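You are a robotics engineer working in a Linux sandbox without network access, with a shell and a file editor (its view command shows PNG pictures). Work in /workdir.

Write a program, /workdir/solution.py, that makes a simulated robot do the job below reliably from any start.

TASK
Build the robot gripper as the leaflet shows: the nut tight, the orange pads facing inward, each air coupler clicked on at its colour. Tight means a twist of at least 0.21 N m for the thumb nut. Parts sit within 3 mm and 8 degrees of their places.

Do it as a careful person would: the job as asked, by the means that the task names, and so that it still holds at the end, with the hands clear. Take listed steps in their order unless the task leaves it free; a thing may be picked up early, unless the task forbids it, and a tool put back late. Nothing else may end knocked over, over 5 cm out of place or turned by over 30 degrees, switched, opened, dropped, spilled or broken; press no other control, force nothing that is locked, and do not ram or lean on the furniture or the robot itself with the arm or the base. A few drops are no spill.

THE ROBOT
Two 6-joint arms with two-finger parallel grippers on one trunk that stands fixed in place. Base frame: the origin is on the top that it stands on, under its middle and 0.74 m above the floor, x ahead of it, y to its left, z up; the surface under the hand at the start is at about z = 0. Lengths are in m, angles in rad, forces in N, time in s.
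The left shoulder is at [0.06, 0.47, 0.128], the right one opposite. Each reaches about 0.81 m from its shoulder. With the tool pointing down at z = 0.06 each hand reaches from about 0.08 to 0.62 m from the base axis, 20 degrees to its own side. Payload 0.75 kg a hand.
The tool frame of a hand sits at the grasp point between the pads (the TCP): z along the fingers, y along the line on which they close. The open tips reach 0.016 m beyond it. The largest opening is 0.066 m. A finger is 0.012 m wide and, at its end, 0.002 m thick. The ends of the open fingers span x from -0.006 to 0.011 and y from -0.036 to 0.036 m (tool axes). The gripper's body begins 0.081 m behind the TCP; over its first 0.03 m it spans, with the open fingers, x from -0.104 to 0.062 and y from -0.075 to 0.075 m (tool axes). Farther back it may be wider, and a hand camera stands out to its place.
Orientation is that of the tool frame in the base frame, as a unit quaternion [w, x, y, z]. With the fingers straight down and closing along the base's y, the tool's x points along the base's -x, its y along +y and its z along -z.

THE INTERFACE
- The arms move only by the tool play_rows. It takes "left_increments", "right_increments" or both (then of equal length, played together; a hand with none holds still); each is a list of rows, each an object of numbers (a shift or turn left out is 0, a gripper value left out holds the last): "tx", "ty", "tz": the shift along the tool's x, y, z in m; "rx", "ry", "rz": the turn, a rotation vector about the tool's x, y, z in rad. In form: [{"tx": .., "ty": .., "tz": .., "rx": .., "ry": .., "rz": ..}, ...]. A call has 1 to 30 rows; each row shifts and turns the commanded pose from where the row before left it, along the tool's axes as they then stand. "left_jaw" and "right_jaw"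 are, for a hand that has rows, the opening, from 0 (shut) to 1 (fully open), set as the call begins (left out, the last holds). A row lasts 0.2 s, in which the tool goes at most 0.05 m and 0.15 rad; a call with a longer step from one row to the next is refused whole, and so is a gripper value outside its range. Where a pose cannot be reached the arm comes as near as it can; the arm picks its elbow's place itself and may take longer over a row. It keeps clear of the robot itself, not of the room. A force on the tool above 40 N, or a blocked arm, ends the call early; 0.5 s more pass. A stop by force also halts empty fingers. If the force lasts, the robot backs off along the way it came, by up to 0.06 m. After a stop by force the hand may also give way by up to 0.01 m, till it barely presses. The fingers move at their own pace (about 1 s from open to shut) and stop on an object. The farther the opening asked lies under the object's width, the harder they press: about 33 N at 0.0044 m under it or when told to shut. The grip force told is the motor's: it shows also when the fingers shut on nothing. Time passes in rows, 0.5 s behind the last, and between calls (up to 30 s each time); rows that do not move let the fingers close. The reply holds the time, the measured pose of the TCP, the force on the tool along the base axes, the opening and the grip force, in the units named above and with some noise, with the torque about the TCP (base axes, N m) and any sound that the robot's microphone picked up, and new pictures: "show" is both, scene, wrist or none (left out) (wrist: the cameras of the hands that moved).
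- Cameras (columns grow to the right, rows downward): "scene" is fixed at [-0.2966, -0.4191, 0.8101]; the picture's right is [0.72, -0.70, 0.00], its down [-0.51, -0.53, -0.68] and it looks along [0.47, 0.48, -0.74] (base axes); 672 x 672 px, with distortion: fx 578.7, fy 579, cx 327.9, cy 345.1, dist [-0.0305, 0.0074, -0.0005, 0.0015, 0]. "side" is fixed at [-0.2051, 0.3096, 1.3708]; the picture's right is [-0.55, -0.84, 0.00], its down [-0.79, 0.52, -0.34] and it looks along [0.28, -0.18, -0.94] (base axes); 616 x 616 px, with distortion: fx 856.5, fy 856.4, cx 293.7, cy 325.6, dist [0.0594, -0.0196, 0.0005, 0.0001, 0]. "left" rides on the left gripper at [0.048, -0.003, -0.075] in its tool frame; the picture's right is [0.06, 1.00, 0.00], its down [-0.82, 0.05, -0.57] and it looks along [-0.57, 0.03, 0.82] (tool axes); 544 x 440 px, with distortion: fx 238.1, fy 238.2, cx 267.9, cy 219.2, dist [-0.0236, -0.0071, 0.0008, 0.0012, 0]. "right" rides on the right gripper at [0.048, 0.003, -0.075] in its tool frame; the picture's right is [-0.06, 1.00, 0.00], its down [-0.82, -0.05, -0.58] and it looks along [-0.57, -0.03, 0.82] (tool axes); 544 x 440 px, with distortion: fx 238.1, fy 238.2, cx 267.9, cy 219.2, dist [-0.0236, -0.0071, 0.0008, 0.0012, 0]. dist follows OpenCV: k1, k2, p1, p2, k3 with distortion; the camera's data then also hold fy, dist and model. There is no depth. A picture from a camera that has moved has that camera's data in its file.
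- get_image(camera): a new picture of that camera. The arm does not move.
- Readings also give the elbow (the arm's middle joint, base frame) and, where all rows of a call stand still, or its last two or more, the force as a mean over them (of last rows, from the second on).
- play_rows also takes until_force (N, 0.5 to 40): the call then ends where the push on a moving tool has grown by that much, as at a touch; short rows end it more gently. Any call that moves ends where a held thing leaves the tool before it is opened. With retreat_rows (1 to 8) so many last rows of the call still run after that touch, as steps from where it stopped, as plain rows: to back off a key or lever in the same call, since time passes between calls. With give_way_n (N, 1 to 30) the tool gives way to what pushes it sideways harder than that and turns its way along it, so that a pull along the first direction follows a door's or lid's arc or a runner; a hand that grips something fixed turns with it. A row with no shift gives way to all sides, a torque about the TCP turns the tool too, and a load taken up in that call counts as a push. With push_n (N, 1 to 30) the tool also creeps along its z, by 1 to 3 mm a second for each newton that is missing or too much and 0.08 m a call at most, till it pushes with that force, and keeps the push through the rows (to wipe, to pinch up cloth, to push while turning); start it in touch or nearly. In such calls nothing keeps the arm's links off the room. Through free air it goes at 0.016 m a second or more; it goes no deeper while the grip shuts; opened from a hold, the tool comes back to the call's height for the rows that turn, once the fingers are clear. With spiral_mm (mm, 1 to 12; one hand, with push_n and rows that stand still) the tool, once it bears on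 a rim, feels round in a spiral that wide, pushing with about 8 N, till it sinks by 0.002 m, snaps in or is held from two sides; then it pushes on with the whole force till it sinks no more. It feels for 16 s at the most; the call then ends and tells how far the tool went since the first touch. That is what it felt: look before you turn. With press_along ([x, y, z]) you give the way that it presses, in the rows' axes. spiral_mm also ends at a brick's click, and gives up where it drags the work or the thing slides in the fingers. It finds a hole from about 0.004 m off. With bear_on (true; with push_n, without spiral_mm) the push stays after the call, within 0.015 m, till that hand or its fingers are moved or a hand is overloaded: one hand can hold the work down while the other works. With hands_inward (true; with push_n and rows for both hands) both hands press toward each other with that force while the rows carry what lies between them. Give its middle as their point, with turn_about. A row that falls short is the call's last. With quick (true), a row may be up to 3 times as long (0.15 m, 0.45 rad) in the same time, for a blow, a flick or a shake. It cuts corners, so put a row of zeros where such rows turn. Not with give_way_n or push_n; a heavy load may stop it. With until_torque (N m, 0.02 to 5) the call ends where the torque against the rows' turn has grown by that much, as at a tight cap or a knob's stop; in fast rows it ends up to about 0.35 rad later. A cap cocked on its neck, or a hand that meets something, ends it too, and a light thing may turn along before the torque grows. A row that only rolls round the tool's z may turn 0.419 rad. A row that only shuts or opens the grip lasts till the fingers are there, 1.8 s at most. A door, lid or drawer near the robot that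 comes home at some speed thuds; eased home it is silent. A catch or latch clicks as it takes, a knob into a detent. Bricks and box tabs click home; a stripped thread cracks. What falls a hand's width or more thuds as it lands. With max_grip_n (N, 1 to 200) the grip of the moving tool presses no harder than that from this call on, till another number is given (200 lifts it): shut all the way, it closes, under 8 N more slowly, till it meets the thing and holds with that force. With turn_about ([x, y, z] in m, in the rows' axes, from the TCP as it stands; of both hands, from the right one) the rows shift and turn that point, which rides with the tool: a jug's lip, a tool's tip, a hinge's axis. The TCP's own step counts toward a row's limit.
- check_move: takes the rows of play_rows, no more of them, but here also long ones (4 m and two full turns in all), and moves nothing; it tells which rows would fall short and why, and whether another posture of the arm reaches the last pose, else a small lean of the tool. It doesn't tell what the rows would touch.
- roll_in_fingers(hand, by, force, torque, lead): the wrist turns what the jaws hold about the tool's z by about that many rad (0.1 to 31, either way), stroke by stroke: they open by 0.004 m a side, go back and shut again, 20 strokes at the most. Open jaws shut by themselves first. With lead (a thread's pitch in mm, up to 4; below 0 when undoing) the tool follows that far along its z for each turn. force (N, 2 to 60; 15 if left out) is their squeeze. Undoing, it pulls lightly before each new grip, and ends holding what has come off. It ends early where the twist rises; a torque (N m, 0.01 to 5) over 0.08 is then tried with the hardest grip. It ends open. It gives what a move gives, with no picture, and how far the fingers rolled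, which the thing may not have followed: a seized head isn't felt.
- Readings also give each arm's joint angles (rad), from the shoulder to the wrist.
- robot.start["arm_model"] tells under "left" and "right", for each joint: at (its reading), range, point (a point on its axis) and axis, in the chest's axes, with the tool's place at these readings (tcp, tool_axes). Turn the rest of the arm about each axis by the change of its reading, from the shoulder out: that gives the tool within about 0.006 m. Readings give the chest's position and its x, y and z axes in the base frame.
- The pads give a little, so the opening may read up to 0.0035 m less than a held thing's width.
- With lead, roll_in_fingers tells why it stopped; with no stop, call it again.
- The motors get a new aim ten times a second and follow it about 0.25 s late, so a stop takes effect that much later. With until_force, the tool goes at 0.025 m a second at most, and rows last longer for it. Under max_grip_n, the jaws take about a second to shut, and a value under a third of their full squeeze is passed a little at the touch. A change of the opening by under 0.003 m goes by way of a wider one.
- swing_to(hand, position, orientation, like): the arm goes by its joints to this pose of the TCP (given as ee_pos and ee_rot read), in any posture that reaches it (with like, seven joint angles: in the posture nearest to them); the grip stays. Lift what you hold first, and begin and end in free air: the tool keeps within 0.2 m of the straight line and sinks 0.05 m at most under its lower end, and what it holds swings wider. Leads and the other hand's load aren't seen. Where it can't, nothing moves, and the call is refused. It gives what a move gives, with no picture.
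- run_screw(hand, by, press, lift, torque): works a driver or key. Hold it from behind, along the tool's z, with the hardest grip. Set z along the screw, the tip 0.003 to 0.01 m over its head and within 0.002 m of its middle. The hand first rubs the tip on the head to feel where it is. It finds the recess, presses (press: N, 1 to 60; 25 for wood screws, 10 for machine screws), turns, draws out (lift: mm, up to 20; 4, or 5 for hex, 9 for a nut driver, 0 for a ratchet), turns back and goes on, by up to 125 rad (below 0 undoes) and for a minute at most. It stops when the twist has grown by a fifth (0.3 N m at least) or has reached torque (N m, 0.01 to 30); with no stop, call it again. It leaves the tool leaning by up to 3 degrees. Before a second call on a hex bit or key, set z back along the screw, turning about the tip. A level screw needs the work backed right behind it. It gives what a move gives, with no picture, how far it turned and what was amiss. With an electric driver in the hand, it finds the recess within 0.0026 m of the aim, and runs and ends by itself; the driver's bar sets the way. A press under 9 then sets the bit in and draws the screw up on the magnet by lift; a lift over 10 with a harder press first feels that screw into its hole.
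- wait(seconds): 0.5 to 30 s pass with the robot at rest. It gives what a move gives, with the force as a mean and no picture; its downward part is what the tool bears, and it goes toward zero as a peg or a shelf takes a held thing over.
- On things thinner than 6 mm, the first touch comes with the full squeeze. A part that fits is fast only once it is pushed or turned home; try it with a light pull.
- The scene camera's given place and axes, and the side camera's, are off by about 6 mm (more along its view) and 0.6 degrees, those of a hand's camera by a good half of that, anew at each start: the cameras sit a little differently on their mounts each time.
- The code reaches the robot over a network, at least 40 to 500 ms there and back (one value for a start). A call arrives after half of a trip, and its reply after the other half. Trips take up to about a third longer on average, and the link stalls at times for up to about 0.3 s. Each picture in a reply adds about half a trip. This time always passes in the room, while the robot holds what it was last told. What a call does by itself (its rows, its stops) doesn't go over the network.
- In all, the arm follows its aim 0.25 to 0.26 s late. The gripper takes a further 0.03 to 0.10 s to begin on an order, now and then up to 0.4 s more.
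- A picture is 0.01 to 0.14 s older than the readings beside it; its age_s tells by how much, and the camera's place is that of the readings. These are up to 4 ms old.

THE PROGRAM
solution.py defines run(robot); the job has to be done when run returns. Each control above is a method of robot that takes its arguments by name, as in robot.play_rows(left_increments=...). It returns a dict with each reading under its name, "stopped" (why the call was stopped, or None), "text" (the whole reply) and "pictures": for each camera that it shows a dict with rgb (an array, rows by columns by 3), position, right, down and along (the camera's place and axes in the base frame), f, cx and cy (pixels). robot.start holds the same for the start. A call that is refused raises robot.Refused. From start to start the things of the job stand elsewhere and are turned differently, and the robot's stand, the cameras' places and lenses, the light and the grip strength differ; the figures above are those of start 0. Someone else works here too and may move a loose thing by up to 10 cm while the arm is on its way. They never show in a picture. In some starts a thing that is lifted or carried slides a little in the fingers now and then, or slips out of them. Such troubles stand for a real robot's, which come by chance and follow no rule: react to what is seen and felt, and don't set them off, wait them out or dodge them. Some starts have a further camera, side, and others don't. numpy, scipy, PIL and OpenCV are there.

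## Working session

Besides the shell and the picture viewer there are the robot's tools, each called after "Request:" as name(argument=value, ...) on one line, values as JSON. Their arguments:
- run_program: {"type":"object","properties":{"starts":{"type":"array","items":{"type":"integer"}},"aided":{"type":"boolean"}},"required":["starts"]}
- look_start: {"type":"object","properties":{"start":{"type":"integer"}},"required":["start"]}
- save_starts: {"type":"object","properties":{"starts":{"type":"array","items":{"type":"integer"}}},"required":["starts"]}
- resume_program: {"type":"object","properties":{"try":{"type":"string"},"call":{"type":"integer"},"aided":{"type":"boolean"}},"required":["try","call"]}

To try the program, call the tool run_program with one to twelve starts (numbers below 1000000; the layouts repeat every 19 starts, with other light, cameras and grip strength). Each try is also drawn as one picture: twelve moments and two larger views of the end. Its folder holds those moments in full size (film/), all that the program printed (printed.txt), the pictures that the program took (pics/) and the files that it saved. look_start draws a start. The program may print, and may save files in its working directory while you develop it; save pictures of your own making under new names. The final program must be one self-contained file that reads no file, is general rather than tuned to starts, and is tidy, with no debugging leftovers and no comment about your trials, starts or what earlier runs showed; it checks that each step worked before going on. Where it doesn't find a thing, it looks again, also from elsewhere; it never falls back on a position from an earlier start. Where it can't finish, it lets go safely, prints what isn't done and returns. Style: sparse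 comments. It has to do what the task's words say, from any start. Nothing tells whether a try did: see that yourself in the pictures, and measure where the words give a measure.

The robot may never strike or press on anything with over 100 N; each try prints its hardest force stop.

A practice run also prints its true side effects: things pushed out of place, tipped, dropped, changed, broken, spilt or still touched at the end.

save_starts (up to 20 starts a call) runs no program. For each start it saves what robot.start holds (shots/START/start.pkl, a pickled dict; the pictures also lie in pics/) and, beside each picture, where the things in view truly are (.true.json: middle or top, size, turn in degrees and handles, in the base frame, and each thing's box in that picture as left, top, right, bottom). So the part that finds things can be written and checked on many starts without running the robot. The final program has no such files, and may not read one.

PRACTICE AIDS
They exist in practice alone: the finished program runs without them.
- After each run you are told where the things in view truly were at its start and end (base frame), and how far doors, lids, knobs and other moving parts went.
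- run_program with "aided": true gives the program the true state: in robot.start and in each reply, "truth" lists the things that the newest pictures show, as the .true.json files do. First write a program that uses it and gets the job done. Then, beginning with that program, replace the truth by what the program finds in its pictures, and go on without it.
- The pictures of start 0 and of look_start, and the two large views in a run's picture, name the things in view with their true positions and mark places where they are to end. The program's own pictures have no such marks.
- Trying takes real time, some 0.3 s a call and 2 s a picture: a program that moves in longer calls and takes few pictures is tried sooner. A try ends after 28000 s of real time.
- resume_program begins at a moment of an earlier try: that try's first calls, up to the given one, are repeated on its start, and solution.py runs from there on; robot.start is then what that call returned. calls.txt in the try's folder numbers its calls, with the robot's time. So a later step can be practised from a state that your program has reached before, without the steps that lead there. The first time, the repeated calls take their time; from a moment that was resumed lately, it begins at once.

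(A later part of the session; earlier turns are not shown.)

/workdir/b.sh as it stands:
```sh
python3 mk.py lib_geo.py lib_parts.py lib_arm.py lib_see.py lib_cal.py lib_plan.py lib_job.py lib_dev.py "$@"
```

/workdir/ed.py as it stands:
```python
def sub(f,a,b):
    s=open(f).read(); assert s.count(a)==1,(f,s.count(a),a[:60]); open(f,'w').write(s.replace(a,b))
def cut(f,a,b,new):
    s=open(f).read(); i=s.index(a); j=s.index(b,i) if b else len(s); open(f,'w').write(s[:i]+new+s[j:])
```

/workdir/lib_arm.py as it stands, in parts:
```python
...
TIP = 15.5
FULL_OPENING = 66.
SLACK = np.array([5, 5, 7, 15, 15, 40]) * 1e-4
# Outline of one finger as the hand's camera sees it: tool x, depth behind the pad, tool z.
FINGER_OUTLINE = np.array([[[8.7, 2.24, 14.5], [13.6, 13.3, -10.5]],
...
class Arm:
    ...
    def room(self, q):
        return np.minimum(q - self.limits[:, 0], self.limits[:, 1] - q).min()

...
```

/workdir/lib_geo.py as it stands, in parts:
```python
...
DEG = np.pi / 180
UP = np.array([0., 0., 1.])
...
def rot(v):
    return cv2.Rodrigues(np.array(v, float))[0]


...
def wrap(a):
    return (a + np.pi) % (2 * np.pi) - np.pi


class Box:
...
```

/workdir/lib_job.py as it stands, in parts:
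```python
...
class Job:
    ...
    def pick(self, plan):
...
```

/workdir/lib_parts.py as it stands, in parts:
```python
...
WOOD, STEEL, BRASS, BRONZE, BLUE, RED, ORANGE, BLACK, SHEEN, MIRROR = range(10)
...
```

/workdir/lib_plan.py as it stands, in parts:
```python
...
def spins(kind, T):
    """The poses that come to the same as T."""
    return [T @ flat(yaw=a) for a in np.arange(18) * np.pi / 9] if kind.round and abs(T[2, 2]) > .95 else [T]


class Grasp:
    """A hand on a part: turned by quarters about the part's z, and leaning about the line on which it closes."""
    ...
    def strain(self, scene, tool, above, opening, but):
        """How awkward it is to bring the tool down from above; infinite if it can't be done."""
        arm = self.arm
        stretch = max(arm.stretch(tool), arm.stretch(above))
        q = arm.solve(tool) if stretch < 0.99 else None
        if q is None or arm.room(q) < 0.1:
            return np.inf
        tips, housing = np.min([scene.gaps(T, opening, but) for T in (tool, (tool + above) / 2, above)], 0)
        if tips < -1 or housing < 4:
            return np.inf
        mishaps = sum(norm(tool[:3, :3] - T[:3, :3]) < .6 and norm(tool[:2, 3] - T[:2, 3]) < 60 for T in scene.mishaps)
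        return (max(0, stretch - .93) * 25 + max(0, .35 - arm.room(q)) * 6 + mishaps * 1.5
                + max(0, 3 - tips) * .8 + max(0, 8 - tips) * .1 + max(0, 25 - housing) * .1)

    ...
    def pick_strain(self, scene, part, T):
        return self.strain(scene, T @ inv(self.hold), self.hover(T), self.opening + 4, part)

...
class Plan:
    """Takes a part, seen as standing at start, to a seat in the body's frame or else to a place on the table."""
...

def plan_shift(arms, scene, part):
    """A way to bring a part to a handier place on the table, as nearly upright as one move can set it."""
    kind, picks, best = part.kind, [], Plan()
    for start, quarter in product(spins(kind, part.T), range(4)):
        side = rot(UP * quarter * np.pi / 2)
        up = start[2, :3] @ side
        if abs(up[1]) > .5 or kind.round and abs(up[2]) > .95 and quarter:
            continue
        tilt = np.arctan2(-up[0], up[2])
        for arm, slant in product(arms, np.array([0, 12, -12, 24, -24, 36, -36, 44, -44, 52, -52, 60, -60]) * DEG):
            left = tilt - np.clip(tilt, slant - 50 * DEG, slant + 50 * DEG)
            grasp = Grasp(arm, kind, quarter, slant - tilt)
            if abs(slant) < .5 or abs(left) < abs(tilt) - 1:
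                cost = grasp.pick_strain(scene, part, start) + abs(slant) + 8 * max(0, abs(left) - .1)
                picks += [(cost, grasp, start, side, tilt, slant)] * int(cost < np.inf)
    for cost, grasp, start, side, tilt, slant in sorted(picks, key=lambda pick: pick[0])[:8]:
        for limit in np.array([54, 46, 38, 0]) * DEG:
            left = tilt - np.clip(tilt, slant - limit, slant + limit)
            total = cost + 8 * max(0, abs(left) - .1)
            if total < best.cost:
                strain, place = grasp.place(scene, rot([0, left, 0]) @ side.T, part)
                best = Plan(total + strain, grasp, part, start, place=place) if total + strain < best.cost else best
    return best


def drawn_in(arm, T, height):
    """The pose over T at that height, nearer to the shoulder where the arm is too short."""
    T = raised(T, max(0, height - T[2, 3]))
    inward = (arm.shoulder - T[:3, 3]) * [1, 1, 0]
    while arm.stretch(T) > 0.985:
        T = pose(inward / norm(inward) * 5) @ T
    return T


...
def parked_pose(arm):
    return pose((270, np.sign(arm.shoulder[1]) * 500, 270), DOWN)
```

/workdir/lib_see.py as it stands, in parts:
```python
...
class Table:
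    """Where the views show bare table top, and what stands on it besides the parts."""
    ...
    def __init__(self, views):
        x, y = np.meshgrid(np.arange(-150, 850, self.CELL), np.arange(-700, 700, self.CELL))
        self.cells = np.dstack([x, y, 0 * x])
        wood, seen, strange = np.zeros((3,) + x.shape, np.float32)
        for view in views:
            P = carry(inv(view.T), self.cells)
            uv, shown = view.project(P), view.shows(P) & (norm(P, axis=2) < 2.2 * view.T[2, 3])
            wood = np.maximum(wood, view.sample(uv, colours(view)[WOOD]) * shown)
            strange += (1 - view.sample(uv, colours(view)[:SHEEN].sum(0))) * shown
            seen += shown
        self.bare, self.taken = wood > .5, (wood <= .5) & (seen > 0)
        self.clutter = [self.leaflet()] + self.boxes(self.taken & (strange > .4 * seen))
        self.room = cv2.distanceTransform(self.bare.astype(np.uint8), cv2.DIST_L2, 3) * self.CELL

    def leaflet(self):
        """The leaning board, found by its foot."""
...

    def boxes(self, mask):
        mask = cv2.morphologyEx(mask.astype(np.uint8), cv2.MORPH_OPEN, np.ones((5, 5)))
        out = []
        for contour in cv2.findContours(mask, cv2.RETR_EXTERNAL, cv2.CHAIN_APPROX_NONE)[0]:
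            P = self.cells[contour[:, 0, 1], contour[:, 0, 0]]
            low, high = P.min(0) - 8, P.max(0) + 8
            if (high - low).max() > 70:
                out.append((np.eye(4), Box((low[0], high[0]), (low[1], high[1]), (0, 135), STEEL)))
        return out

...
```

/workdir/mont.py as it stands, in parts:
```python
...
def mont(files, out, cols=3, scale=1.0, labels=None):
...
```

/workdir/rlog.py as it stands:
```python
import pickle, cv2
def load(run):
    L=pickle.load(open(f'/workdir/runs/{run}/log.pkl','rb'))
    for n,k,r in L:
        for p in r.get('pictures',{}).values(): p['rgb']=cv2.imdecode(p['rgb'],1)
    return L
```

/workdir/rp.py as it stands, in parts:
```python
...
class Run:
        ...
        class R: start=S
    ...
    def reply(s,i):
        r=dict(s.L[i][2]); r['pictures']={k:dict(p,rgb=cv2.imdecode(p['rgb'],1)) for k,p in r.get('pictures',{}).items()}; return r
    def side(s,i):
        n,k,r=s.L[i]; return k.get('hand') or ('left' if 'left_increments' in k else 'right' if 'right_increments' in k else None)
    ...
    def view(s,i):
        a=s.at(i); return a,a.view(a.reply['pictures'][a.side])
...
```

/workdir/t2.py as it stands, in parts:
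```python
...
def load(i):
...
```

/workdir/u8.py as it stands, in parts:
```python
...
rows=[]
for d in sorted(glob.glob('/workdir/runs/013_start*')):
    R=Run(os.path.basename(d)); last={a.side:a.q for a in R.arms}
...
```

```bash
cd /workdir && for f in rep.sh rp.py sv.py u13.py u3.py u4.py t2.py t3.py ed.py dev.py; do echo "#### $f"; cat $f; done
```

```text
#### rep.sh
for d in runs/$1_start*; do echo "== ${d#runs/}"; awk '/ PART /{p=$3" "$4} /TROUBLE|UNSURE|DOUBT|press|snug|split|no view|GAVE|Error/{print p": "$0}' $d/notes.txt | sed 's/; the commanded pose.*//; s/ None$//' | cut -c1-${2:-150} | awk '{k=$1$2$4$5$6$7$8} c[k]++<3'; done
#### rp.py
"""replay helpers"""
import pickle,re,sys
exec(open('/workdir/solution.py').read())
KINDS={k.name:k for k in ORDER}
class Run:
    def __init__(s,run):
        s.name=run; s.L=pickle.load(open(f'/workdir/runs/{run}/log.pkl','rb')); s.notes=open(f'/workdir/runs/{run}/notes.txt').read().split('\n')
        S=s.reply(0)
        class R: start=S
        s.robot=R; s.arms=[Arm(R,h) for h in ('left','right')]; s.arm=dict(zip(('left','right'),s.arms))
        cal=[n for n in s.notes if ' CAL ' in n]
        if cal: s.z=np.array(eval(cal[0].split(' CAL ')[1])); Calibration(s.arms,np.eye(4)).adopt(s.z)
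    def reply(s,i):
        r=dict(s.L[i][2]); r['pictures']={k:dict(p,rgb=cv2.imdecode(p['rgb'],1)) for k,p in r.get('pictures',{}).items()}; return r
    def side(s,i):
        n,k,r=s.L[i]; return k.get('hand') or ('left' if 'left_increments' in k else 'right' if 'right_increments' in k else None)
    def at(s,i,pics=True):
        a=s.arm[s.side(i)]; a.take(s.reply(i) if pics else s.L[i][2]); return a
    def view(s,i):
        a=s.at(i); return a,a.view(a.reply['pictures'][a.side])
def near_truth(r,p,name=None):
    C=[t for t in r.get('truth') or [] if (t['name']==name if name else t['name'] in KINDS)]
    return min(C,key=lambda t:norm(np.array(t['centre'])*1e3-p)) if C else None
#### sv.py
"""sv.py run [-f] [-n] idx...: pictures of these calls with the fits drawn"""
import sys,pickle
from dev import *
run=sys.argv[1]; full='-f' in sys.argv; nod='-n' in sys.argv
L=pickle.load(open(f'runs/{run}/log.pkl','rb')); SH=pickle.load(open(f'runs/{run}/shown.pkl','rb')); ims=[]; lab=[]
for a in sys.argv[2:]:
    if a[0]=='-': continue
    i=int(a)
    while not L[i][2].get('pictures'): i-=1
    for cam,p in L[i][2]['pictures'].items():
        k=1 if full else 2
        im=cv2.resize(cv2.imdecode(p['rgb'],1)[...,::-1],None,fx=k,fy=k,interpolation=cv2.INTER_CUBIC); im=(255*(im/255.)**.7).astype(np.uint8)
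        for n,(j,uv) in enumerate([s for s in SH if s[0]==i] if not nod else []): dots(im,uv,k,[(0,255,0),(255,0,255),(0,255,255),(255,255,0)][n%4],10)
        ims.append(im if full else im[130:500,330:740]); lab.append(str(i))
mont(ims,'v/a.png',3 if full else 4,1,lab)
#### u13.py
from rp import *
from dev import mont
D=pickle.load(open('top.pkl','rb')); ims=[];lab=[]
def mk(x):
    i,p,T,cov=x; v=View(dict(p,rgb=cv2.imdecode(p['rgb'],1))); v.T=T; v.covered=cv2.imdecode(cov,0); return v
if __name__=='__main__':
  for j in map(int,sys.argv[1:]):
    run,t,V=D[j]; k=KINDS[t['name']]; c=np.array(t['centre'])*1e3
    V=sorted(map(mk,V),key=lambda v:norm(v.T[:3,3]-c))[:4]
    for v in V:
        u,w=v.project(carry(inv(v.T),c)).astype(int); im=cv2.getRectSubPix(v.img.astype(np.uint8),(56,56),(float(u),float(w)))
        ims.append(cv2.resize(im[...,::-1],None,fx=3.5,fy=3.5,interpolation=cv2.INTER_CUBIC)); 
        best=[max([g.score for m in k.marks for seed in blobs(v,m.tints,m.at[2],.2*m.area,2.5*m.area) if norm(seed[:2]-c[:2])<60 for g in guesses(v,k,m,seed,[r])],default=0) for r in [np.eye(4)]+k.falls]
        lab.append('%d '%j+' '.join('%.2f'%b for b in best))
  mont(ims,'v/a.png',8,1,lab)
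#### u3.py
"""collect hover views"""
from rp import *
import glob,os
out=[]
for d in sorted(glob.glob('runs/%s_start*'%sys.argv[1])):
    run=os.path.basename(d); R=Run(run)
    cal=[n for n in R.notes if ' CAL ' in n]; Calibration(R.arms,np.eye(4)).adopt(np.array(eval(cal[-1].split(' CAL ')[1])))
    kind=None
    for n in R.notes:
        if ' PART ' in n: kind=[k for k in KINDS if k in n][0]
        if ' STOCK 1 ' in n:
            i=int(n.split()[0]); a=R.at(i); v=a.view(a.reply)
            t=near_truth(a.reply,a.tool[:3,3]*[1,1,0],kind)
            if t is None or norm(np.array(t['centre'][:2])*1e3-a.tool[:2,3])>45: print('none',run,i,kind); continue
            out.append((run,i,kind,t,a.reply['pictures'][a.side],v.T,v.covered))
pickle.dump(out,open('hov_%s.pkl'%sys.argv[1],'wb')); print(len(out))
#### u4.py
from rp import *
import time
res={}; t0=time.time()
for f in sys.argv[1:]:
  for run,i,kind,t,pic,T,cov in pickle.load(open(f,'rb')):
    v=View(pic); v.T=T; v.covered=cov; k=KINDS[kind]; c=np.array(t['centre'])*1e3
    if t['tilt']>5: continue
    G=[g for m in k.marks for seed in blobs(v,m.tints,m.at[2],.2*m.area,2.5*m.area) if norm(seed[:2]-c[:2])<25 for g in guesses(v,k,m,seed,[np.eye(4)]+k.falls)]
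    def right(g): return g.upright and norm(g.middle[:2]-c[:2])<12 and (k.round or abs(wrap(yaw_of(g.T)-t['yaw']*DEG))<.35)
    a=max([g.score for g in G if right(g)],default=0); b=max([g.score for g in G if not right(g) and g.upright],default=0); d=max([g.score for g in G if not g.upright],default=0)
    S=flat(*c[:2],t['yaw']*DEG+.03)@flat(2.5 if k is FINGER else 0); e=find_again(v,Part(k,S)); 
    f=find_again(v,Part(k,pose((25,-25,0))@S)).score
    res.setdefault(kind,[]).append((a,a-b,a-d,e.score*right(e),-f))
    if a<1.3 or a-max(b,d)<.05 or e.score<1.3: print(run,i,kind,'%.2f %.2f %.2f again %.2f'%(a,b,d,e.score),right(e))
for k,v in res.items(): print(k,len(v),np.percentile(v,[0,50],axis=0).T.round(2).tolist())
print(time.time()-t0)
#### t2.py
import sys,pickle,time,json
exec(open('solution.py').read())
KINDS={k.name:k for k in ORDER}
class FakeTable:
    def __init__(s,c): s.clutter=c
    def room_at(s,p): return min([200]+[-b.depth(carry(inv(T),np.r_[p[:2],5])) for T,b in s.clutter])
def load(i):
    S=pickle.load(open(f'shots/{i}/start.pkl','rb')); th={}
    for c in ('scene','side'):
        try:
            for t in json.load(open(f'shots/{i}/pics/000_{c}.true.json'))['things']: th[(t['name'],tuple(t.get('centre',())))]=t
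        except FileNotFoundError: pass
    class R: start=S
    job=Job(R); true=Scene(job.arms); cl=[]
    for t in th.values():
        if 'centre' not in t: continue
        T=true_pose(t)
        if 'body' in t['name']: true.body=T
        elif t['name'] in KINDS: true.loose.append(Part(KINDS[t['name']],T))
        elif 'leaflet' in t['name']: cl.append((T @ flat(yaw=np.pi / 2) @ pose((-105, 0, 0), rot([0, .537, 0])), Box((0, 200), (-212, 212), (0, 310), STEEL)))
        elif 'size' in t and t['centre'][2] > 0 and t['size'][2] > .03: cl.append((T, Box(np.array([-500, 500]) * t['size'][0], np.array([-500, 500]) * t['size'][1], (0, t['size'][2] * 1e3), STEEL)))
    true.table=FakeTable(cl); return job,true
if __name__=='__main__':
  for i in map(int,sys.argv[1:]):
    job,scene=load(i); worst=[]; t0=time.process_time()
    for arm in job.arms:
        side=np.sign(arm.shoulder[1]); g=[]
        for T in [parked_pose(arm)]+[drawn_in(arm,pose((x,y*side,240),rot([0,-l*DEG,0])@DOWN),0) for x,y,l in LOOKOUTS]+[parked_pose(arm)]:
            for q in route(arm,job.scene,T):
                g.append(min(min(scene.gaps(arm.fk(arm.q+u*(q-arm.q)),66)) for u in np.linspace(0,1,15))); arm.q=q
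        worst.append((int(min(g)),int(np.argmin(g))))
    job.scene=scene; out=[]
    for kind in ORDER:
        for _ in range(3):
            try: plan=job.choose(kind)
            except Trouble as t: out.append('NONE(%s)'%t); break
            out.append('%s%.1f%s'%(plan.grasp.arm.side[0],plan.cost,'/%d'%round(plan.grasp.lean/DEG) if plan.grasp.lean else '')+('' if plan.seat is not None else '->(%d,%d)'%tuple(plan.place[:2,3])))
            scene.loose.remove(plan.part)
            if plan.seat is not None: scene.fitted.append(Part(kind,plan.seat)); break
            scene.loose.append(Part(kind,plan.place))
    print(i,worst,' '.join(out),'%.0fs'%(time.process_time()-t0),flush=True)
#### t3.py
from rp import *
import time,rp
for run in sys.argv[1:]:
    R=Run(run); job=Job(R.robot); idx=[int(n.split()[0]) for n in R.notes if ' SURVEY ' in n]
    B=[true_pose(t) for t in R.L[0][2]['truth'] if 'body' in t['name']][0]
    t0=time.process_time()
    A={a.side:a for a in job.arms}
    views=[A[R.side(i)].view(R.reply(i)) for i in idx]
    job.scene.table=Table(views); t1=time.process_time()
    fs=[find_body(v,[],job.scene.fixtures()) for v in views]; t2=time.process_time()
    print(run,'uncal',' '.join('%.2f(%d,%d)'%(s,norm(carry(T,UP*TOP)[:2]-B[:2,3]),wrap(yaw_of(T)-yaw_of(B))/DEG) for T,s in sorted(fs,key=lambda f:-f[1]) if s>.25))
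    Calibration(job.arms,np.eye(4)).adopt(R.z)
    views=[A[R.side(i)].view(R.reply(i)) for i in idx]; job.scene.table=Table(views); job.locate_body(views); t3=time.process_time()
    job.take_stock(views); t4=time.process_time()
    err=[]
    for p in job.scene.loose:
        t=near_truth(R.L[0][2],p.middle,p.kind.name); err.append(norm(np.array(t['centre'][:2])*1e3-p.middle[:2]) if t else -1)
    print('   ',len(job.scene.loose),'minscore %.2f'%min(p.score for p in job.scene.loose),'up',all(p.upright for p in job.scene.loose),np.round(err).astype(int),rp._NOTES[-1].split()[3],'times %.0f %.0f %.0f'%(t1-t0,t2-t1,t4-t3),flush=True)
#### ed.py
def sub(f,a,b):
    s=open(f).read(); assert s.count(a)==1,(f,s.count(a),a[:60]); open(f,'w').write(s.replace(a,b))
def cut(f,a,b,new):
    s=open(f).read(); i=s.index(a); j=s.index(b,i) if b else len(s); open(f,'w').write(s[:i]+new+s[j:])
#### dev.py
from lib_geo import *
import rlog
from mont import mont
np.set_printoptions(suppress=True,linewidth=200,precision=2)
USED=[0,1,3,4,5,6]
def q2R(q): return Rotation.from_quat([q[1],q[2],q[3],q[0]]).as_matrix()
def read_pose(r,h): return pose(np.array(r[h+'_ee_pos'])*1e3,q2R(r[h+'_ee_rot']))
def shots(run):
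    L=rlog.load(run); S=L[0][2]; out=[]
    for i,(n,k,r) in enumerate(L):
        if n=='note':
            r=L[i+1][2]; h=k['hand']
            out.append(dict(tag=k['tag'],hand=h,T=k.get('T'),r=r,view=View(r['pictures'][h]),q=np.array(r[h+'_joint angles'])[USED],w=r[h+'_width']*1e3,tool=read_pose(r,h)))
    return S,out
def big(view,k): return cv2.resize(view.rgb[...,::-1],None,fx=k,fy=k,interpolation=cv2.INTER_CUBIC)
def dots(im,uv,k,col=(0,255,0),r=12):
    for u,v in uv:
        if abs(u)<5000 and abs(v)<5000: cv2.circle(im,(int(((u+.5)*k-.5)*16),int(((v+.5)*k-.5)*16)),r,col,-1,cv2.LINE_AA,4)
def draw(view,T,shape,im,k,col=(0,255,0),blockers=()):
    dots(im,view.project(carry(T,visible(view,T,shape,blockers)[:,0])),k,col)
def crop(im,view,P,k,half=60):
    u,v=(view.project(np.array(P,float))*k).astype(int); h=int(half*k)
    u=np.clip(u,0,im.shape[1]); v=np.clip(v,0,im.shape[0])
    return cv2.copyMakeBorder(im,h,h,h,h,0)[v:v+2*h,u:u+2*h]
def true_pose(t):
    return flat(t['centre'][0]*1e3,t['centre'][1]*1e3,(t['yaw']-(90 if 'body' in t['name'] else 0))*DEG)
class Kin:
    def __init__(s,start,hand):
        m=start['arm_model'][hand]; C=pose(np.array(start['chest position'])*1e3,np.array(start['chest axes']).T)
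        s.q0=np.array(m['at'])[USED]; s.ax=np.array(m['axis'])[USED]@C[:3,:3].T; s.ax/=norm(s.ax,axis=1,keepdims=True)
        s.pt=carry(C,np.array(m['point'])[USED]*1e3); s.lim=np.array(m['range'])[USED]
        s.T0=C@pose(np.array(m['tcp'])*1e3,Rotation.from_matrix(np.array(m['tool_axes']).T).as_matrix())
    def chain(s,q):
        T=np.eye(4); A=[];P=[]
        for a,p,d in zip(s.ax,s.pt,q-s.q0):
            A.append(T[:3,:3]@a); P.append(carry(T,p)); R=rot(a*d); T=T@pose(p-R@p,R)
        return T@s.T0,np.array(A),np.array(P)
    def fk(s,q): return s.chain(q)[0]
    def jac(s,q):
        T,A,P=s.chain(q); return T,np.c_[np.cross(A,T[:3,3]-P),A].T
    def ik(s,T,q):
        q=np.array(q,float); W=np.r_[[1e-3]*3,1,1,1]
        for i in range(60):
            F,J=s.jac(q); e=W*np.r_[T[:3,3]-F[:3,3],rotvec(T[:3,:3]@F[:3,:3].T)]; J=J*W[:,None]
            if np.abs(e).max()<1e-6: break
            d=np.linalg.solve(J.T@J+1e-6*np.eye(6),J.T@e); q+=d*min(1,0.4/np.abs(d).max())
        return q
    def grav(s,q):
        T,A,P=s.chain(q); out=np.zeros(6)
        for n,c,m in ((2,P[2],0.6),(4,P[4],0.9),(6,carry(T,np.array([-10,0,-110.])),0.9)):
            out[:n]+=(np.cross(A[:n],c-P[:n])@-UP)*m*9.81e-3
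        return out
```

View /workdir/start0/pics/000_scene.png

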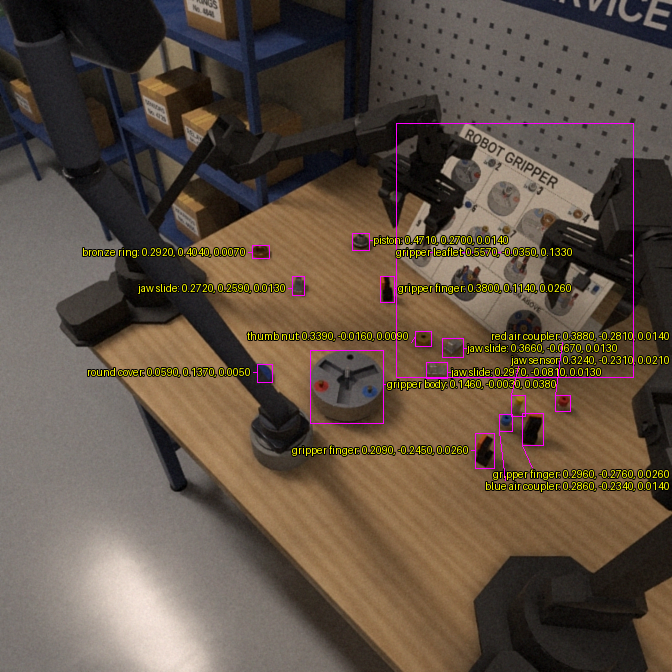

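```bash
cd /workdir && ls runs | tr '\n' ' '; cat u2.py; cat mont.py; sh rep.sh 013 110 | head -70
```

```text
002_start3 003_start7 004_start7 005_start7 006_start1 007_start1 007_start2 008_start11 008_start13 008_start2 008_start4 009_start11 009_start3 010_start0 010_start1 010_start10 010_start11 010_start12 010_start15 010_start2 010_start4 010_start5 010_start6 010_start7 010_start8 011_start4 012_start14 012_start3 013_start1 013_start12 013_start13 013_start15 013_start16 013_start18 013_start2 013_start4 013_start5 013_start7 013_start8 013_start9 014_start19 014_start20 014_start21 014_start22 014_start23 014_start24 014_start25 014_start26 014_start27 014_start28 014_start29 014_start30 from rp import *
import glob,os
for d in sorted(glob.glob('runs/%s_start*'%sys.argv[1])):
    run=os.path.basename(d)
    N=open(d+'/notes.txt').read().split('\n')
    idx=[int(n.split()[0]) for n in N if 'TROUBLE it slipped' in n or 'TROUBLE' in n and 'left the tool' in n]
    if not idx: continue
    L=pickle.load(open(d+'/log.pkl','rb'))
    for i in idx:
        n,k,r=L[i]; side=k.get('hand') or ('left' if 'left_increments' in k else 'right')
        j=i
        while not (L[j][1].get(side+'_jaw')==0): j-=1
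        t=near_truth(L[j][2],np.array(L[j][2][side+'_ee_pos'])*1e3); B=[x for m in range(i) for x in L[m][2].get('truth') or [] if 'body' in x['name']][-1]
        ok=[m for m in range(j,i+1) if 'refused' not in L[m][2]]
        print(run[4:],i,t['name'],n[:5],'dt %.1f'%(r['time_s']-L[j][2]['time_s']),'z',[round(L[m][2][side+'_ee_pos'][2]*1e3) for m in ok][-6:],'to body',round(norm(np.array(r[side+'_ee_pos'][:2])-B['centre'][:2])*1e3),r.get('heard'))
import sys, cv2, numpy as np
def mont(files, out, cols=3, scale=1.0, labels=None):
    ims=[cv2.imread(f) if isinstance(f,str) else f for f in files]
    ims=[cv2.resize(i,None,fx=scale,fy=scale,interpolation=cv2.INTER_AREA if scale<1 else cv2.INTER_CUBIC) for i in ims]
    h=max(i.shape[0] for i in ims); w=max(i.shape[1] for i in ims)
    rows=(len(ims)+cols-1)//cols
    M=np.zeros((rows*h,cols*w,3),np.uint8)
    for k,i in enumerate(ims):
        r,c=divmod(k,cols); M[r*h:r*h+i.shape[0],c*w:c*w+i.shape[1]]=i
        lab=labels[k] if labels else (files[k].split('/')[-1][:-4] if isinstance(files[k],str) else str(k))
        cv2.putText(M,lab,(c*w+3,r*h+14),cv2.FONT_HERSHEY_SIMPLEX,0.45,(0,255,255),1,cv2.LINE_AA)
    cv2.imwrite(out,M)
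if __name__=='__main__':
    mont(sys.argv[4:],sys.argv[1],int(sys.argv[2]),float(sys.argv[3]))
== 013_start1
: 64 TROUBLE preparing the sightings of the body do not agree
piston left: 137 TROUBLE it slipped out of the fingers
jaw slide: 250 DOUBT 0.85 4.45 False
jaw slide: 253  press [ 0.54 -0.79  0.8 ]
thumb nut: 459  snug [0.   0.17 0.25 0.3  0.29] 0.05
== 013_start12
bronze ring: 109 swing split
bronze ring: 111 swing split
jaw slide: 215 TROUBLE it is no longer there
jaw slide: 255 TROUBLE it is no longer there
jaw slide: 295 TROUBLE it is no longer there
jaw slide: 455 GAVE UP it is no longer there
== 013_start13
jaw slide: 195 DOUBT 0.46 4.41 False
jaw slide: 202  press [0.83 0.03 0.58]
thumb nut: 344  snug [0.   0.09 0.19 0.23 0.3  0.3 ] 0.05
== 013_start15
piston left: 96 DOUBT 2.01 -0.95 False
piston left: 100  press [-0.5  -0.61  2.42]
piston left: 102 UNSURE piston
bronze ring: 114 swing split
bronze ring: 169 TROUBLE it does not go in
jaw slide: 282 DOUBT 0.77 4.79 False
jaw slide: 287  press [ 0.29 -0.26  0.78]
jaw slide: 363 TROUBLE it does not go in
jaw slide: 438 DOUBT 0.59 12.36 False
jaw slide: 443  press [0.1  0.69 0.36]
jaw slide: 450 TROUBLE it is no longer there
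jaw slide: 496 swing split
jaw slide: 500 TROUBLE this hand cannot reach the seat
jaw slide: 503 swing split
jaw slide: 504 swing split
thumb nut: 724  snug [0.   0.32 0.3 ] 0.06
== 013_start16
jaw slide: 173 DOUBT 3.40 4.78 False
jaw slide: 178  press [ 0.98 -0.13  0.95]
thumb nut: 388  snug [0.   0.17 0.15 0.16 0.21 0.2  0.23 0.16 0.17 0.02 0.08 0.2  0.15 0.13] 0.04
thumb nut: 412  snug [0.   0.22 0.28 0.23 0.26 0.28 0.24 0.18 0.21] 0.04
== 013_start18
piston left: 100 DOUBT 2.05 -1.06 False
piston left: 110  press [ 1.48 -1.15  2.03]
piston left: 112 UNSURE piston
jaw slide: 148 TROUBLE it slipped out of the fingers
jaw slide: 246 TROUBLE it slipped out of the fingers
jaw slide: 352 DOUBT 0.33 4.72 False
jaw slide: 358  press [0.66 1.29 0.88]
round cover: 371 TROUBLE the arm was stopped stopped (left hand): the held thing left the tool
thumb nut: 543  snug [0.   0.17 0.23 0.26 0.1  0.27 0.3 ] 0.08
== 013_start2
jaw slide: 146 DOUBT 0.03 3.81 False
jaw slide: 151  press [ 1.09 -0.04  1.25]
thumb nut: 325  snug [0.   0.15 0.19 0.21 0.26 0.24 0.25 0.21 0.19 0.2 ] 0.07
thumb nut: 345  snug [0.   0.15 0.21 0.22 0.21 0.2  0.23 0.19 0.18 0.01] 0.07
== 013_start4
piston left: 73 TROUBLE it slipped out of the fingers
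jaw slide: 236 TROUBLE it does not go in
jaw slide: 330 DOUBT -0.18 3.40 False
jaw slide: 333  press [ 0.23  0.26 -0.15]
thumb nut: 447  snug [0.   0.22 0.31 0.35] 0.07
== 013_start5
thumb nut: 322  snug [0.   0.26 0.25 0.33] 0.06
jaw sensor: 486 TROUBLE it is no longer there
jaw sensor: 528 TROUBLE it is no longer there
jaw sensor: 570 TROUBLE it is no longer there
jaw sensor: 738 GAVE UP it is no longer there
== 013_start7
piston left: 105 DOUBT 1.67 8.85 False
piston left: 110  press [ 0.14 -0.44  2.52]
piston left: 112 UNSURE piston
```

```bash
cd /workdir && cat > w1.py <<'E'
from rp import *
from dev import mont
import glob,os
ims=[];lab=[];out={}
for d in sorted(glob.glob('runs/014_start*'))+sorted(glob.glob('runs/013_start*')):
    run=os.path.basename(d); R=Run(run); idx=[int(n.split()[0]) for n in R.notes if ' SURVEY ' in n][:16]
    views=[R.arm[R.side(i)].view(R.reply(i)) for i in idx]
    t=Table(views); out[run]=(t.bare,t.taken)
    im=np.dstack([t.taken*255,t.bare*200,t.bare*0]).astype(np.uint8).transpose(1,0,2)[::-1,::-1]
    ims.append(np.ascontiguousarray(im)); lab.append(run)
pickle.dump(out,open('tables.pkl','wb'))
mont(ims,'v/a.png',6,1,lab)
E
time python3 w1.py
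```

```text
real	0m45.872s
user	0m44.482s
sys	0m1.460s
```

View /workdir/v/a.png

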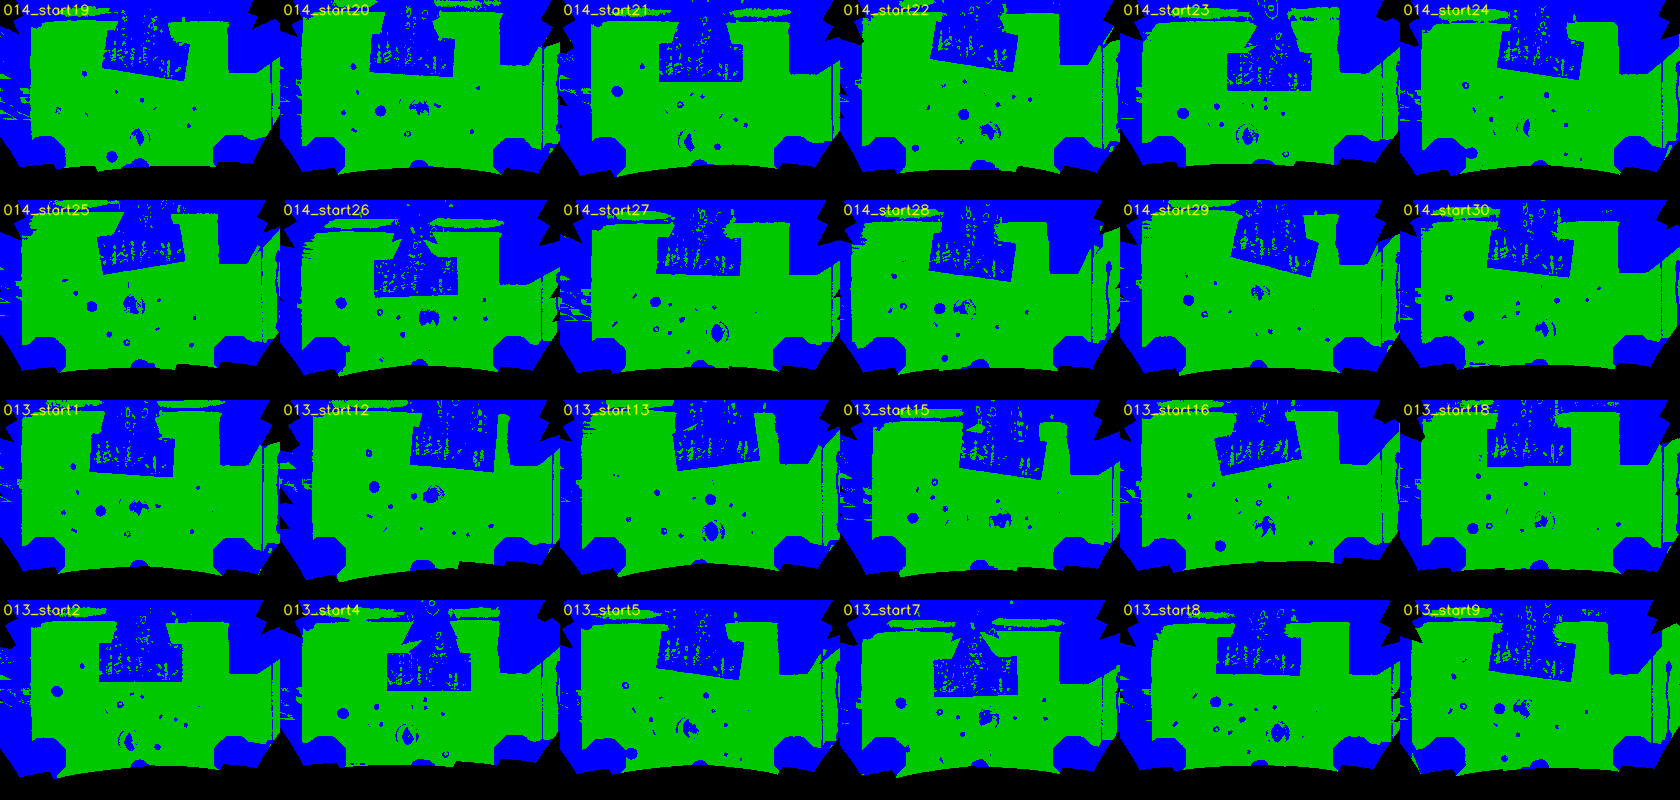

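```bash
cd /workdir && mkdir -p old/v4 && cp lib_*.py old/v4/ && cat > p1.py <<'E'
from ed import *
sub('lib_see.py',"self.clutter = [self.leaflet()] + self.boxes(self.taken & (strange > .4 * seen))",
"self.clutter = [self.leaflet()] + self.walls() + self.boxes(self.taken & (strange > .4 * seen))")
sub('lib_see.py',"    def boxes(self, mask):",'''    def walls(self):
        """Blocks for all that lies beyond the table's sides and back."""
        x, y, far = self.cells[0, :, 0], self.cells[:, 0, 1], 1200
        rows = y[self.taken[:, (x > 150) & (x < 400)].mean(1) > .5]
        columns = x[self.taken[np.abs(y) < 450].mean(0) > .85]
        spans = (((-far, far), (min(rows[rows > 480], default=y[-1]), far)),
                 ((-far, far), (-far, max(rows[rows < -480], default=y[0]))),
                 ((min(columns[columns > 640], default=x[-1]), far), (-far, far)))
        return [(np.eye(4), Box(*span, (-far, far), STEEL)) for span in spans]

    def boxes(self, mask):''')
sub('lib_plan.py',"np.sign(arm.shoulder[1]) * 500, 270)","np.sign(arm.shoulder[1]) * 430, 270)")
sub('lib_plan.py',"if q is None or arm.room(q) < 0.1:","if q is None or arm.room(q) < 0.1 or q[2] > FOLDED:")
sub('lib_plan.py',"mishaps * 1.5\n","max(0, q[2] + .2 - FOLDED) * 5 + mishaps * 1.5\n")
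sub('lib_arm.py',"FULL_OPENING = 66.\n","FULL_OPENING = 66.\nFOLDED = 2.68  # beyond this bend of the elbow, the hand comes up against its own arm's base\n")
cut('lib_plan.py','def plan_shift','def drawn_in','''def plan_shift(arms, scene, part):
    """A way to put a part down in a handier place: upright, or failing that on its side, or as it lies."""
    kind, picks, best = part.kind, [], Plan()
    for start, quarter in product(spins(kind, part.T), range(4)):
        side = rot(UP * quarter * np.pi / 2)
        up = start[2, :3] @ side
        if abs(up[1]) > .5 or kind.round and abs(up[2]) > .95 and quarter:
            continue
        tilt = np.arctan2(-up[0], up[2])
        for arm, slant in product(arms, np.array([0, 12, -12, 24, -24, 36, -36, 44, -44, 52, -52, 60, -60]) * DEG):
            grasp = Grasp(arm, kind, quarter, wrap(slant - tilt))
            for rest in [0] + [np.pi / 2, -np.pi / 2] * int(abs(tilt) > 110 * DEG) + [tilt] * int(1 < abs(tilt)):
                if abs(wrap(grasp.lean + rest)) < 57 * DEG and (abs(slant) < .5 or abs(rest - tilt) > .1):
                    cost = grasp.pick_strain(scene, part, start) + abs(slant) + 8 * abs(rest)
                    picks += [(cost, grasp, start, rot([0, rest, 0]) @ side.T)] * int(cost < np.inf)
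    for count, (cost, grasp, start, R) in enumerate(sorted(picks, key=lambda pick: pick[0])):
        if cost < best.cost and (count < 8 or not best.grasp):
            strain, place = grasp.place(scene, R, part)
            best = Plan(cost + strain, grasp, part, start, place=place) if cost + strain < best.cost else best
    return best


''')
E
python3 p1.py && sh b.sh && cat > w2.py <<'E'
from rp import *
for run,(bare,taken) in pickle.load(open('tables.pkl','rb')).items():
    t=Table([]); t.bare,t.taken=bare,taken; w=t.walls(); print(run[4:],w[0][1].lo[1],w[1][1].hi[1],w[2][1].lo[0],end=' | ')
E
python3 w2.py; python3 - <<'E'
import pickle
L=pickle.load(open('/workdir/runs/014_start28/log.pkl','rb'))
c=0
for i,(n,k,r) in enumerate(L):
    ks=[x for x in r if 'reach' in x]
    if ks and c<3: print(i,n,ks,r[ks[0]],'|',r['stopped'],'|',r['text'][-260:]); c+=1
import glob,collections
E
```

```text
start19 550.0 -660.0 750.0 | start20 595.0 -615.0 795.0 | start21 540.0 -660.0 745.0 | start22 590.0 -615.0 790.0 | start23 590.0 -615.0 815.0 | start24 590.0 -615.0 740.0 | start25 590.0 -690.0 790.0 | start26 590.0 -610.0 690.0 | start27 545.0 -660.0 735.0 | start28 640.0 -560.0 745.0 | start29 590.0 -610.0 800.0 | start30 595.0 -610.0 750.0 | start1 590.0 -615.0 795.0 | start12 540.0 -665.0 795.0 | start13 590.0 -615.0 800.0 | start15 540.0 -665.0 745.0 | start16 590.0 -695.0 795.0 | start18 595.0 -615.0 790.0 | start2 545.0 -665.0 745.0 | start4 590.0 -615.0 750.0 | start5 595.0 -610.0 740.0 | start7 590.0 -690.0 695.0 | start8 540.0 -660.0 740.0 | start9 640.0 -560.0 745.0 | 168 play_rows ['left hand out of reach, approached as far as the arm can'] row 2 (row 2: the arm would meet the robot's body; short by 0.008 m and 0.0 rad) | None | es: [-0.14, -0.468, 0.0, 1.869, -0.024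, 1.765, -0.093]
right_elbow: [-0.0209, -0.4591, 0.4232]
left joints allow a turn about the tool's z of: [0.0, -1.92]
chest position: [0.0001, -0.0001, 0.128]
chest axes: [[1.0, 0.0, 0.0], [0.0, 1.0, 0.0], [0.0, 0.0, 1.0]]
225 play_rows ['left hand out of reach, approached as far as the arm can'] row 2 (row 2: the arm would meet the robot's body; short by 0.005 m and 0.0 rad) | None | gles: [-0.14, -0.468, 0.0, 1.871, -0.024, 1.763, -0.093]
right_elbow: [-0.0212, -0.459, 0.423]
left joints allow a turn about the tool's z of: [0.175, 0.0]
chest position: [0.0001, -0.0001, 0.128]
chest axes: [[1.0, 0.0, 0.0], [0.0, 1.0, 0.0], [0.0, 0.0, 1.0]]
282 play_rows ['left hand out of reach, approached as far as the arm can'] row 5 (row 5: the arm would meet the robot's body; short by 0.007 m and 0.0 rad) | None | es: [-0.14, -0.468, 0.0, 1.871, -0.021, 1.763, -0.091]
right_elbow: [-0.0208, -0.4589, 0.423]
left joints allow a turn about the tool's z of: [0.0, -0.175]
chest position: [0.0001, -0.0001, 0.128]
chest axes: [[1.0, 0.0, 0.0], [0.0, 1.0, 0.0], [0.0, 0.0, 1.0]]
```

```bash
cd /workdir && python3 - <<'E'
import pickle,glob,collections,re
keys=collections.Counter()
for f in sorted(glob.glob('runs/01[34]_start*/log.pkl')):
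    L=pickle.load(open(f,'rb')); out=[]
    for i,(n,k,r) in enumerate(L[1:],1):
        for x in r:
            keys[x.replace('left','S').replace('right','S')]+=1
            if 'reach' in x: out.append('%d:%s q2=%.2f'%(i,re.sub(r'row \d+:? ?','',r[x])[:60],r[x.split()[0]+'_joint angles'][3]))
    if out: print(f[5:16],len(out),out[:3])
print([(k,c) for k,c in keys.items() if c<15000])
E
```

```text
014_start20 1 ['595:(the arm is stretched; short by 0.003 m and 0.14 rad) q2=0.26']
014_start27 1 ['123:(joint 6 at its end (1 is at the shoulder); short by 0.003 m q2=2.35']
014_start28 4 ["168:(the arm would meet the robot's body; short by 0.008 m and 0 q2=2.75", "225:(the arm would meet the robot's body; short by 0.005 m and 0 q2=2.78", "282:(the arm would meet the robot's body; short by 0.007 m and 0 q2=2.79"]
[('S_mean force', 10488), ("S joints allow a turn about the tool's z of", 11508), ('heard', 55), ('stopped in row 1 (S hand)', 11), ('stopped in row 28 (S hand)', 11), ('refused', 14), ('the S tool went since the first touch', 12), ('stopped in row 3 (S hand)', 3), ('stopped (S hand)', 8), ('stopped in row 27 (S hand)', 5), ('S hand out of reach, approached as far as the arm can', 6), ('stopped in row 25 (S hand)', 1), ('stops so far', 922)]
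```

```bash
cd /workdir && sed -i 's/^class FakeTable:/class FakeTable:/' t2.py && (python3 t2.py 0 1 2 3 4 5 6 7 8 9 > o1.txt & python3 t2.py 10 11 12 13 14 15 16 17 18 > o2.txt; wait); cat o1.txt o2.txt | cut -c1-190
```

```text
0 [(73, 1), (73, 1)] l3.7 l3.0 r0.5 l0.5 r1.5 l1.1 r0.1 l0.0 r0.0 r1.1 r1.5 r1.5 r2.2 3s
1 [(73, 1), (73, 1)] l3.8 l3.0 l1.0 l1.5 l1.8 l1.1 l0.1 r1.0 r1.4 r2.4 r1.4 r4.3/-12 r2.2 3s
2 [(73, 1), (73, 1)] r3.8/12 l3.0 l0.5 r2.5 l3.1 l1.1 l1.3 r0.0 r1.1 r4.0/-12 r3.7/-12 r1.9 r2.2 4s
3 [(73, 1), (73, 1)] l4.2/12 l3.0 r0.9 l1.2 l1.5 l1.1 r0.1 r0.0 r0.0 l1.6 r1.4 r1.4 r2.3 3s
4 [(72, 4), (66, 7)] l3.7 r3.3 l0.5 l1.5 l1.5 l1.1 l0.1 r1.0 l1.8 r2.8/-12 r1.4 r4.9/-12 r2.5 3s
5 [(73, 1), (73, 1)] r3.9/12 l3.0 l0.5 l0.5 l1.3 l3.7/12 l0.1 r0.1 r1.0 l2.8/-12 r4.0/-12 r1.5 l3.0 4s
6 [(73, 1), (73, 1)] l3.7 l3.0 l0.5 r0.7 l2.3 l1.1 l0.1 r0.7 r1.3 r4.2/-24 r4.3/-12 r1.5 r4.9/-12 4s
7 [(46, 4), (53, 4)] l3.8/12 l3.4 l1.5 l4.5/12 r5.9/12 l1.5 l0.5 r0.0 r0.4 r1.0 r2.1 r1.4 r2.8 4s
8 [(73, 1), (73, 1)] r3.8/12 l4.1/-12 l0.7 l3.9/-12 l6.5/-24 l2.6 l1.7 r0.0 r1.7 l2.0 r1.5 r1.3 r2.2 3s
9 [(73, 1), (73, 1)] l3.7 l3.0 l0.5 l0.5 l0.5 l1.1 l0.1 l0.1 r1.9/12 l2.4/12 r2.6/12 l1.4 r0.2/-12->(255,-49) l3.0 3s
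10 [(73, 1), (73, 1)] r3.9/12 l3.9/-12 l0.5 l1.2 r1.5 l2.0 l1.1 r0.4 l0.9 r0.6/24->(279,103) l3.0/-12 r4.3/-12 r1.5 r4.6/-12 4s
11 [(73, 1), (73, 1)] r3.7 l3.0 l0.6 r1.5 l2.5 l1.1 l0.3 r0.0 r0.0 l0.7 r1.4 r1.4 r2.3 3s
12 [(73, 1), (73, 1)] r4.8/-12 l5.0/24 r0.5 l5.5/-24 l0.0->(279,48) r2.3 l4.3/24 l3.4/-12 r0.0 r0.0 r1.4 r1.4 r1.4 r3.3 3s
13 [(73, 1), (73, 1)] l3.8/12 l3.6 l0.5 l1.3 r1.9 r1.1 l0.9 r0.0 r0.0 r1.4 r1.4 r1.5 r2.2 3s
14 [(73, 1), (73, 1)] r4.0/-12 r3.0 l5.4/-12 l0.1->(279,-1) r1.5 l2.4/24->(280,-1) r1.9 r4.3/24 l4.2/-24 r0.0 r0.1 r1.0 r2.3 r1.3 r3.1 4s
15 [(73, 1), (73, 1)] l5.1/12 l5.2/24 r1.4 l2.5 l6.4/24 l4.2/12 l2.7/12 r0.0 r0.1 r1.7 r1.4 r1.4 r3.8/12 4s
16 [(73, 1), (73, 1)] r3.8/12 l3.3 l0.5 l1.5 l3.3 l1.1 l0.1 r0.0 r0.0 l1.4 r1.4 r1.4 r2.2 3s
17 [(73, 1), (73, 1)] r3.7 r3.5 l0.5 l2.3 l2.6/-12 l1.1 l0.1 r0.0 r0.0 r2.4 r1.5 r1.4 r2.2 4s
18 [(73, 1), (73, 1)] l3.7 l3.0 l0.5 r1.0 l2.2/-24->(280,98) l2.5 l1.7 l0.1 l0.0 l0.4 r0.6 r1.4 r1.5 r2.2 3s
```

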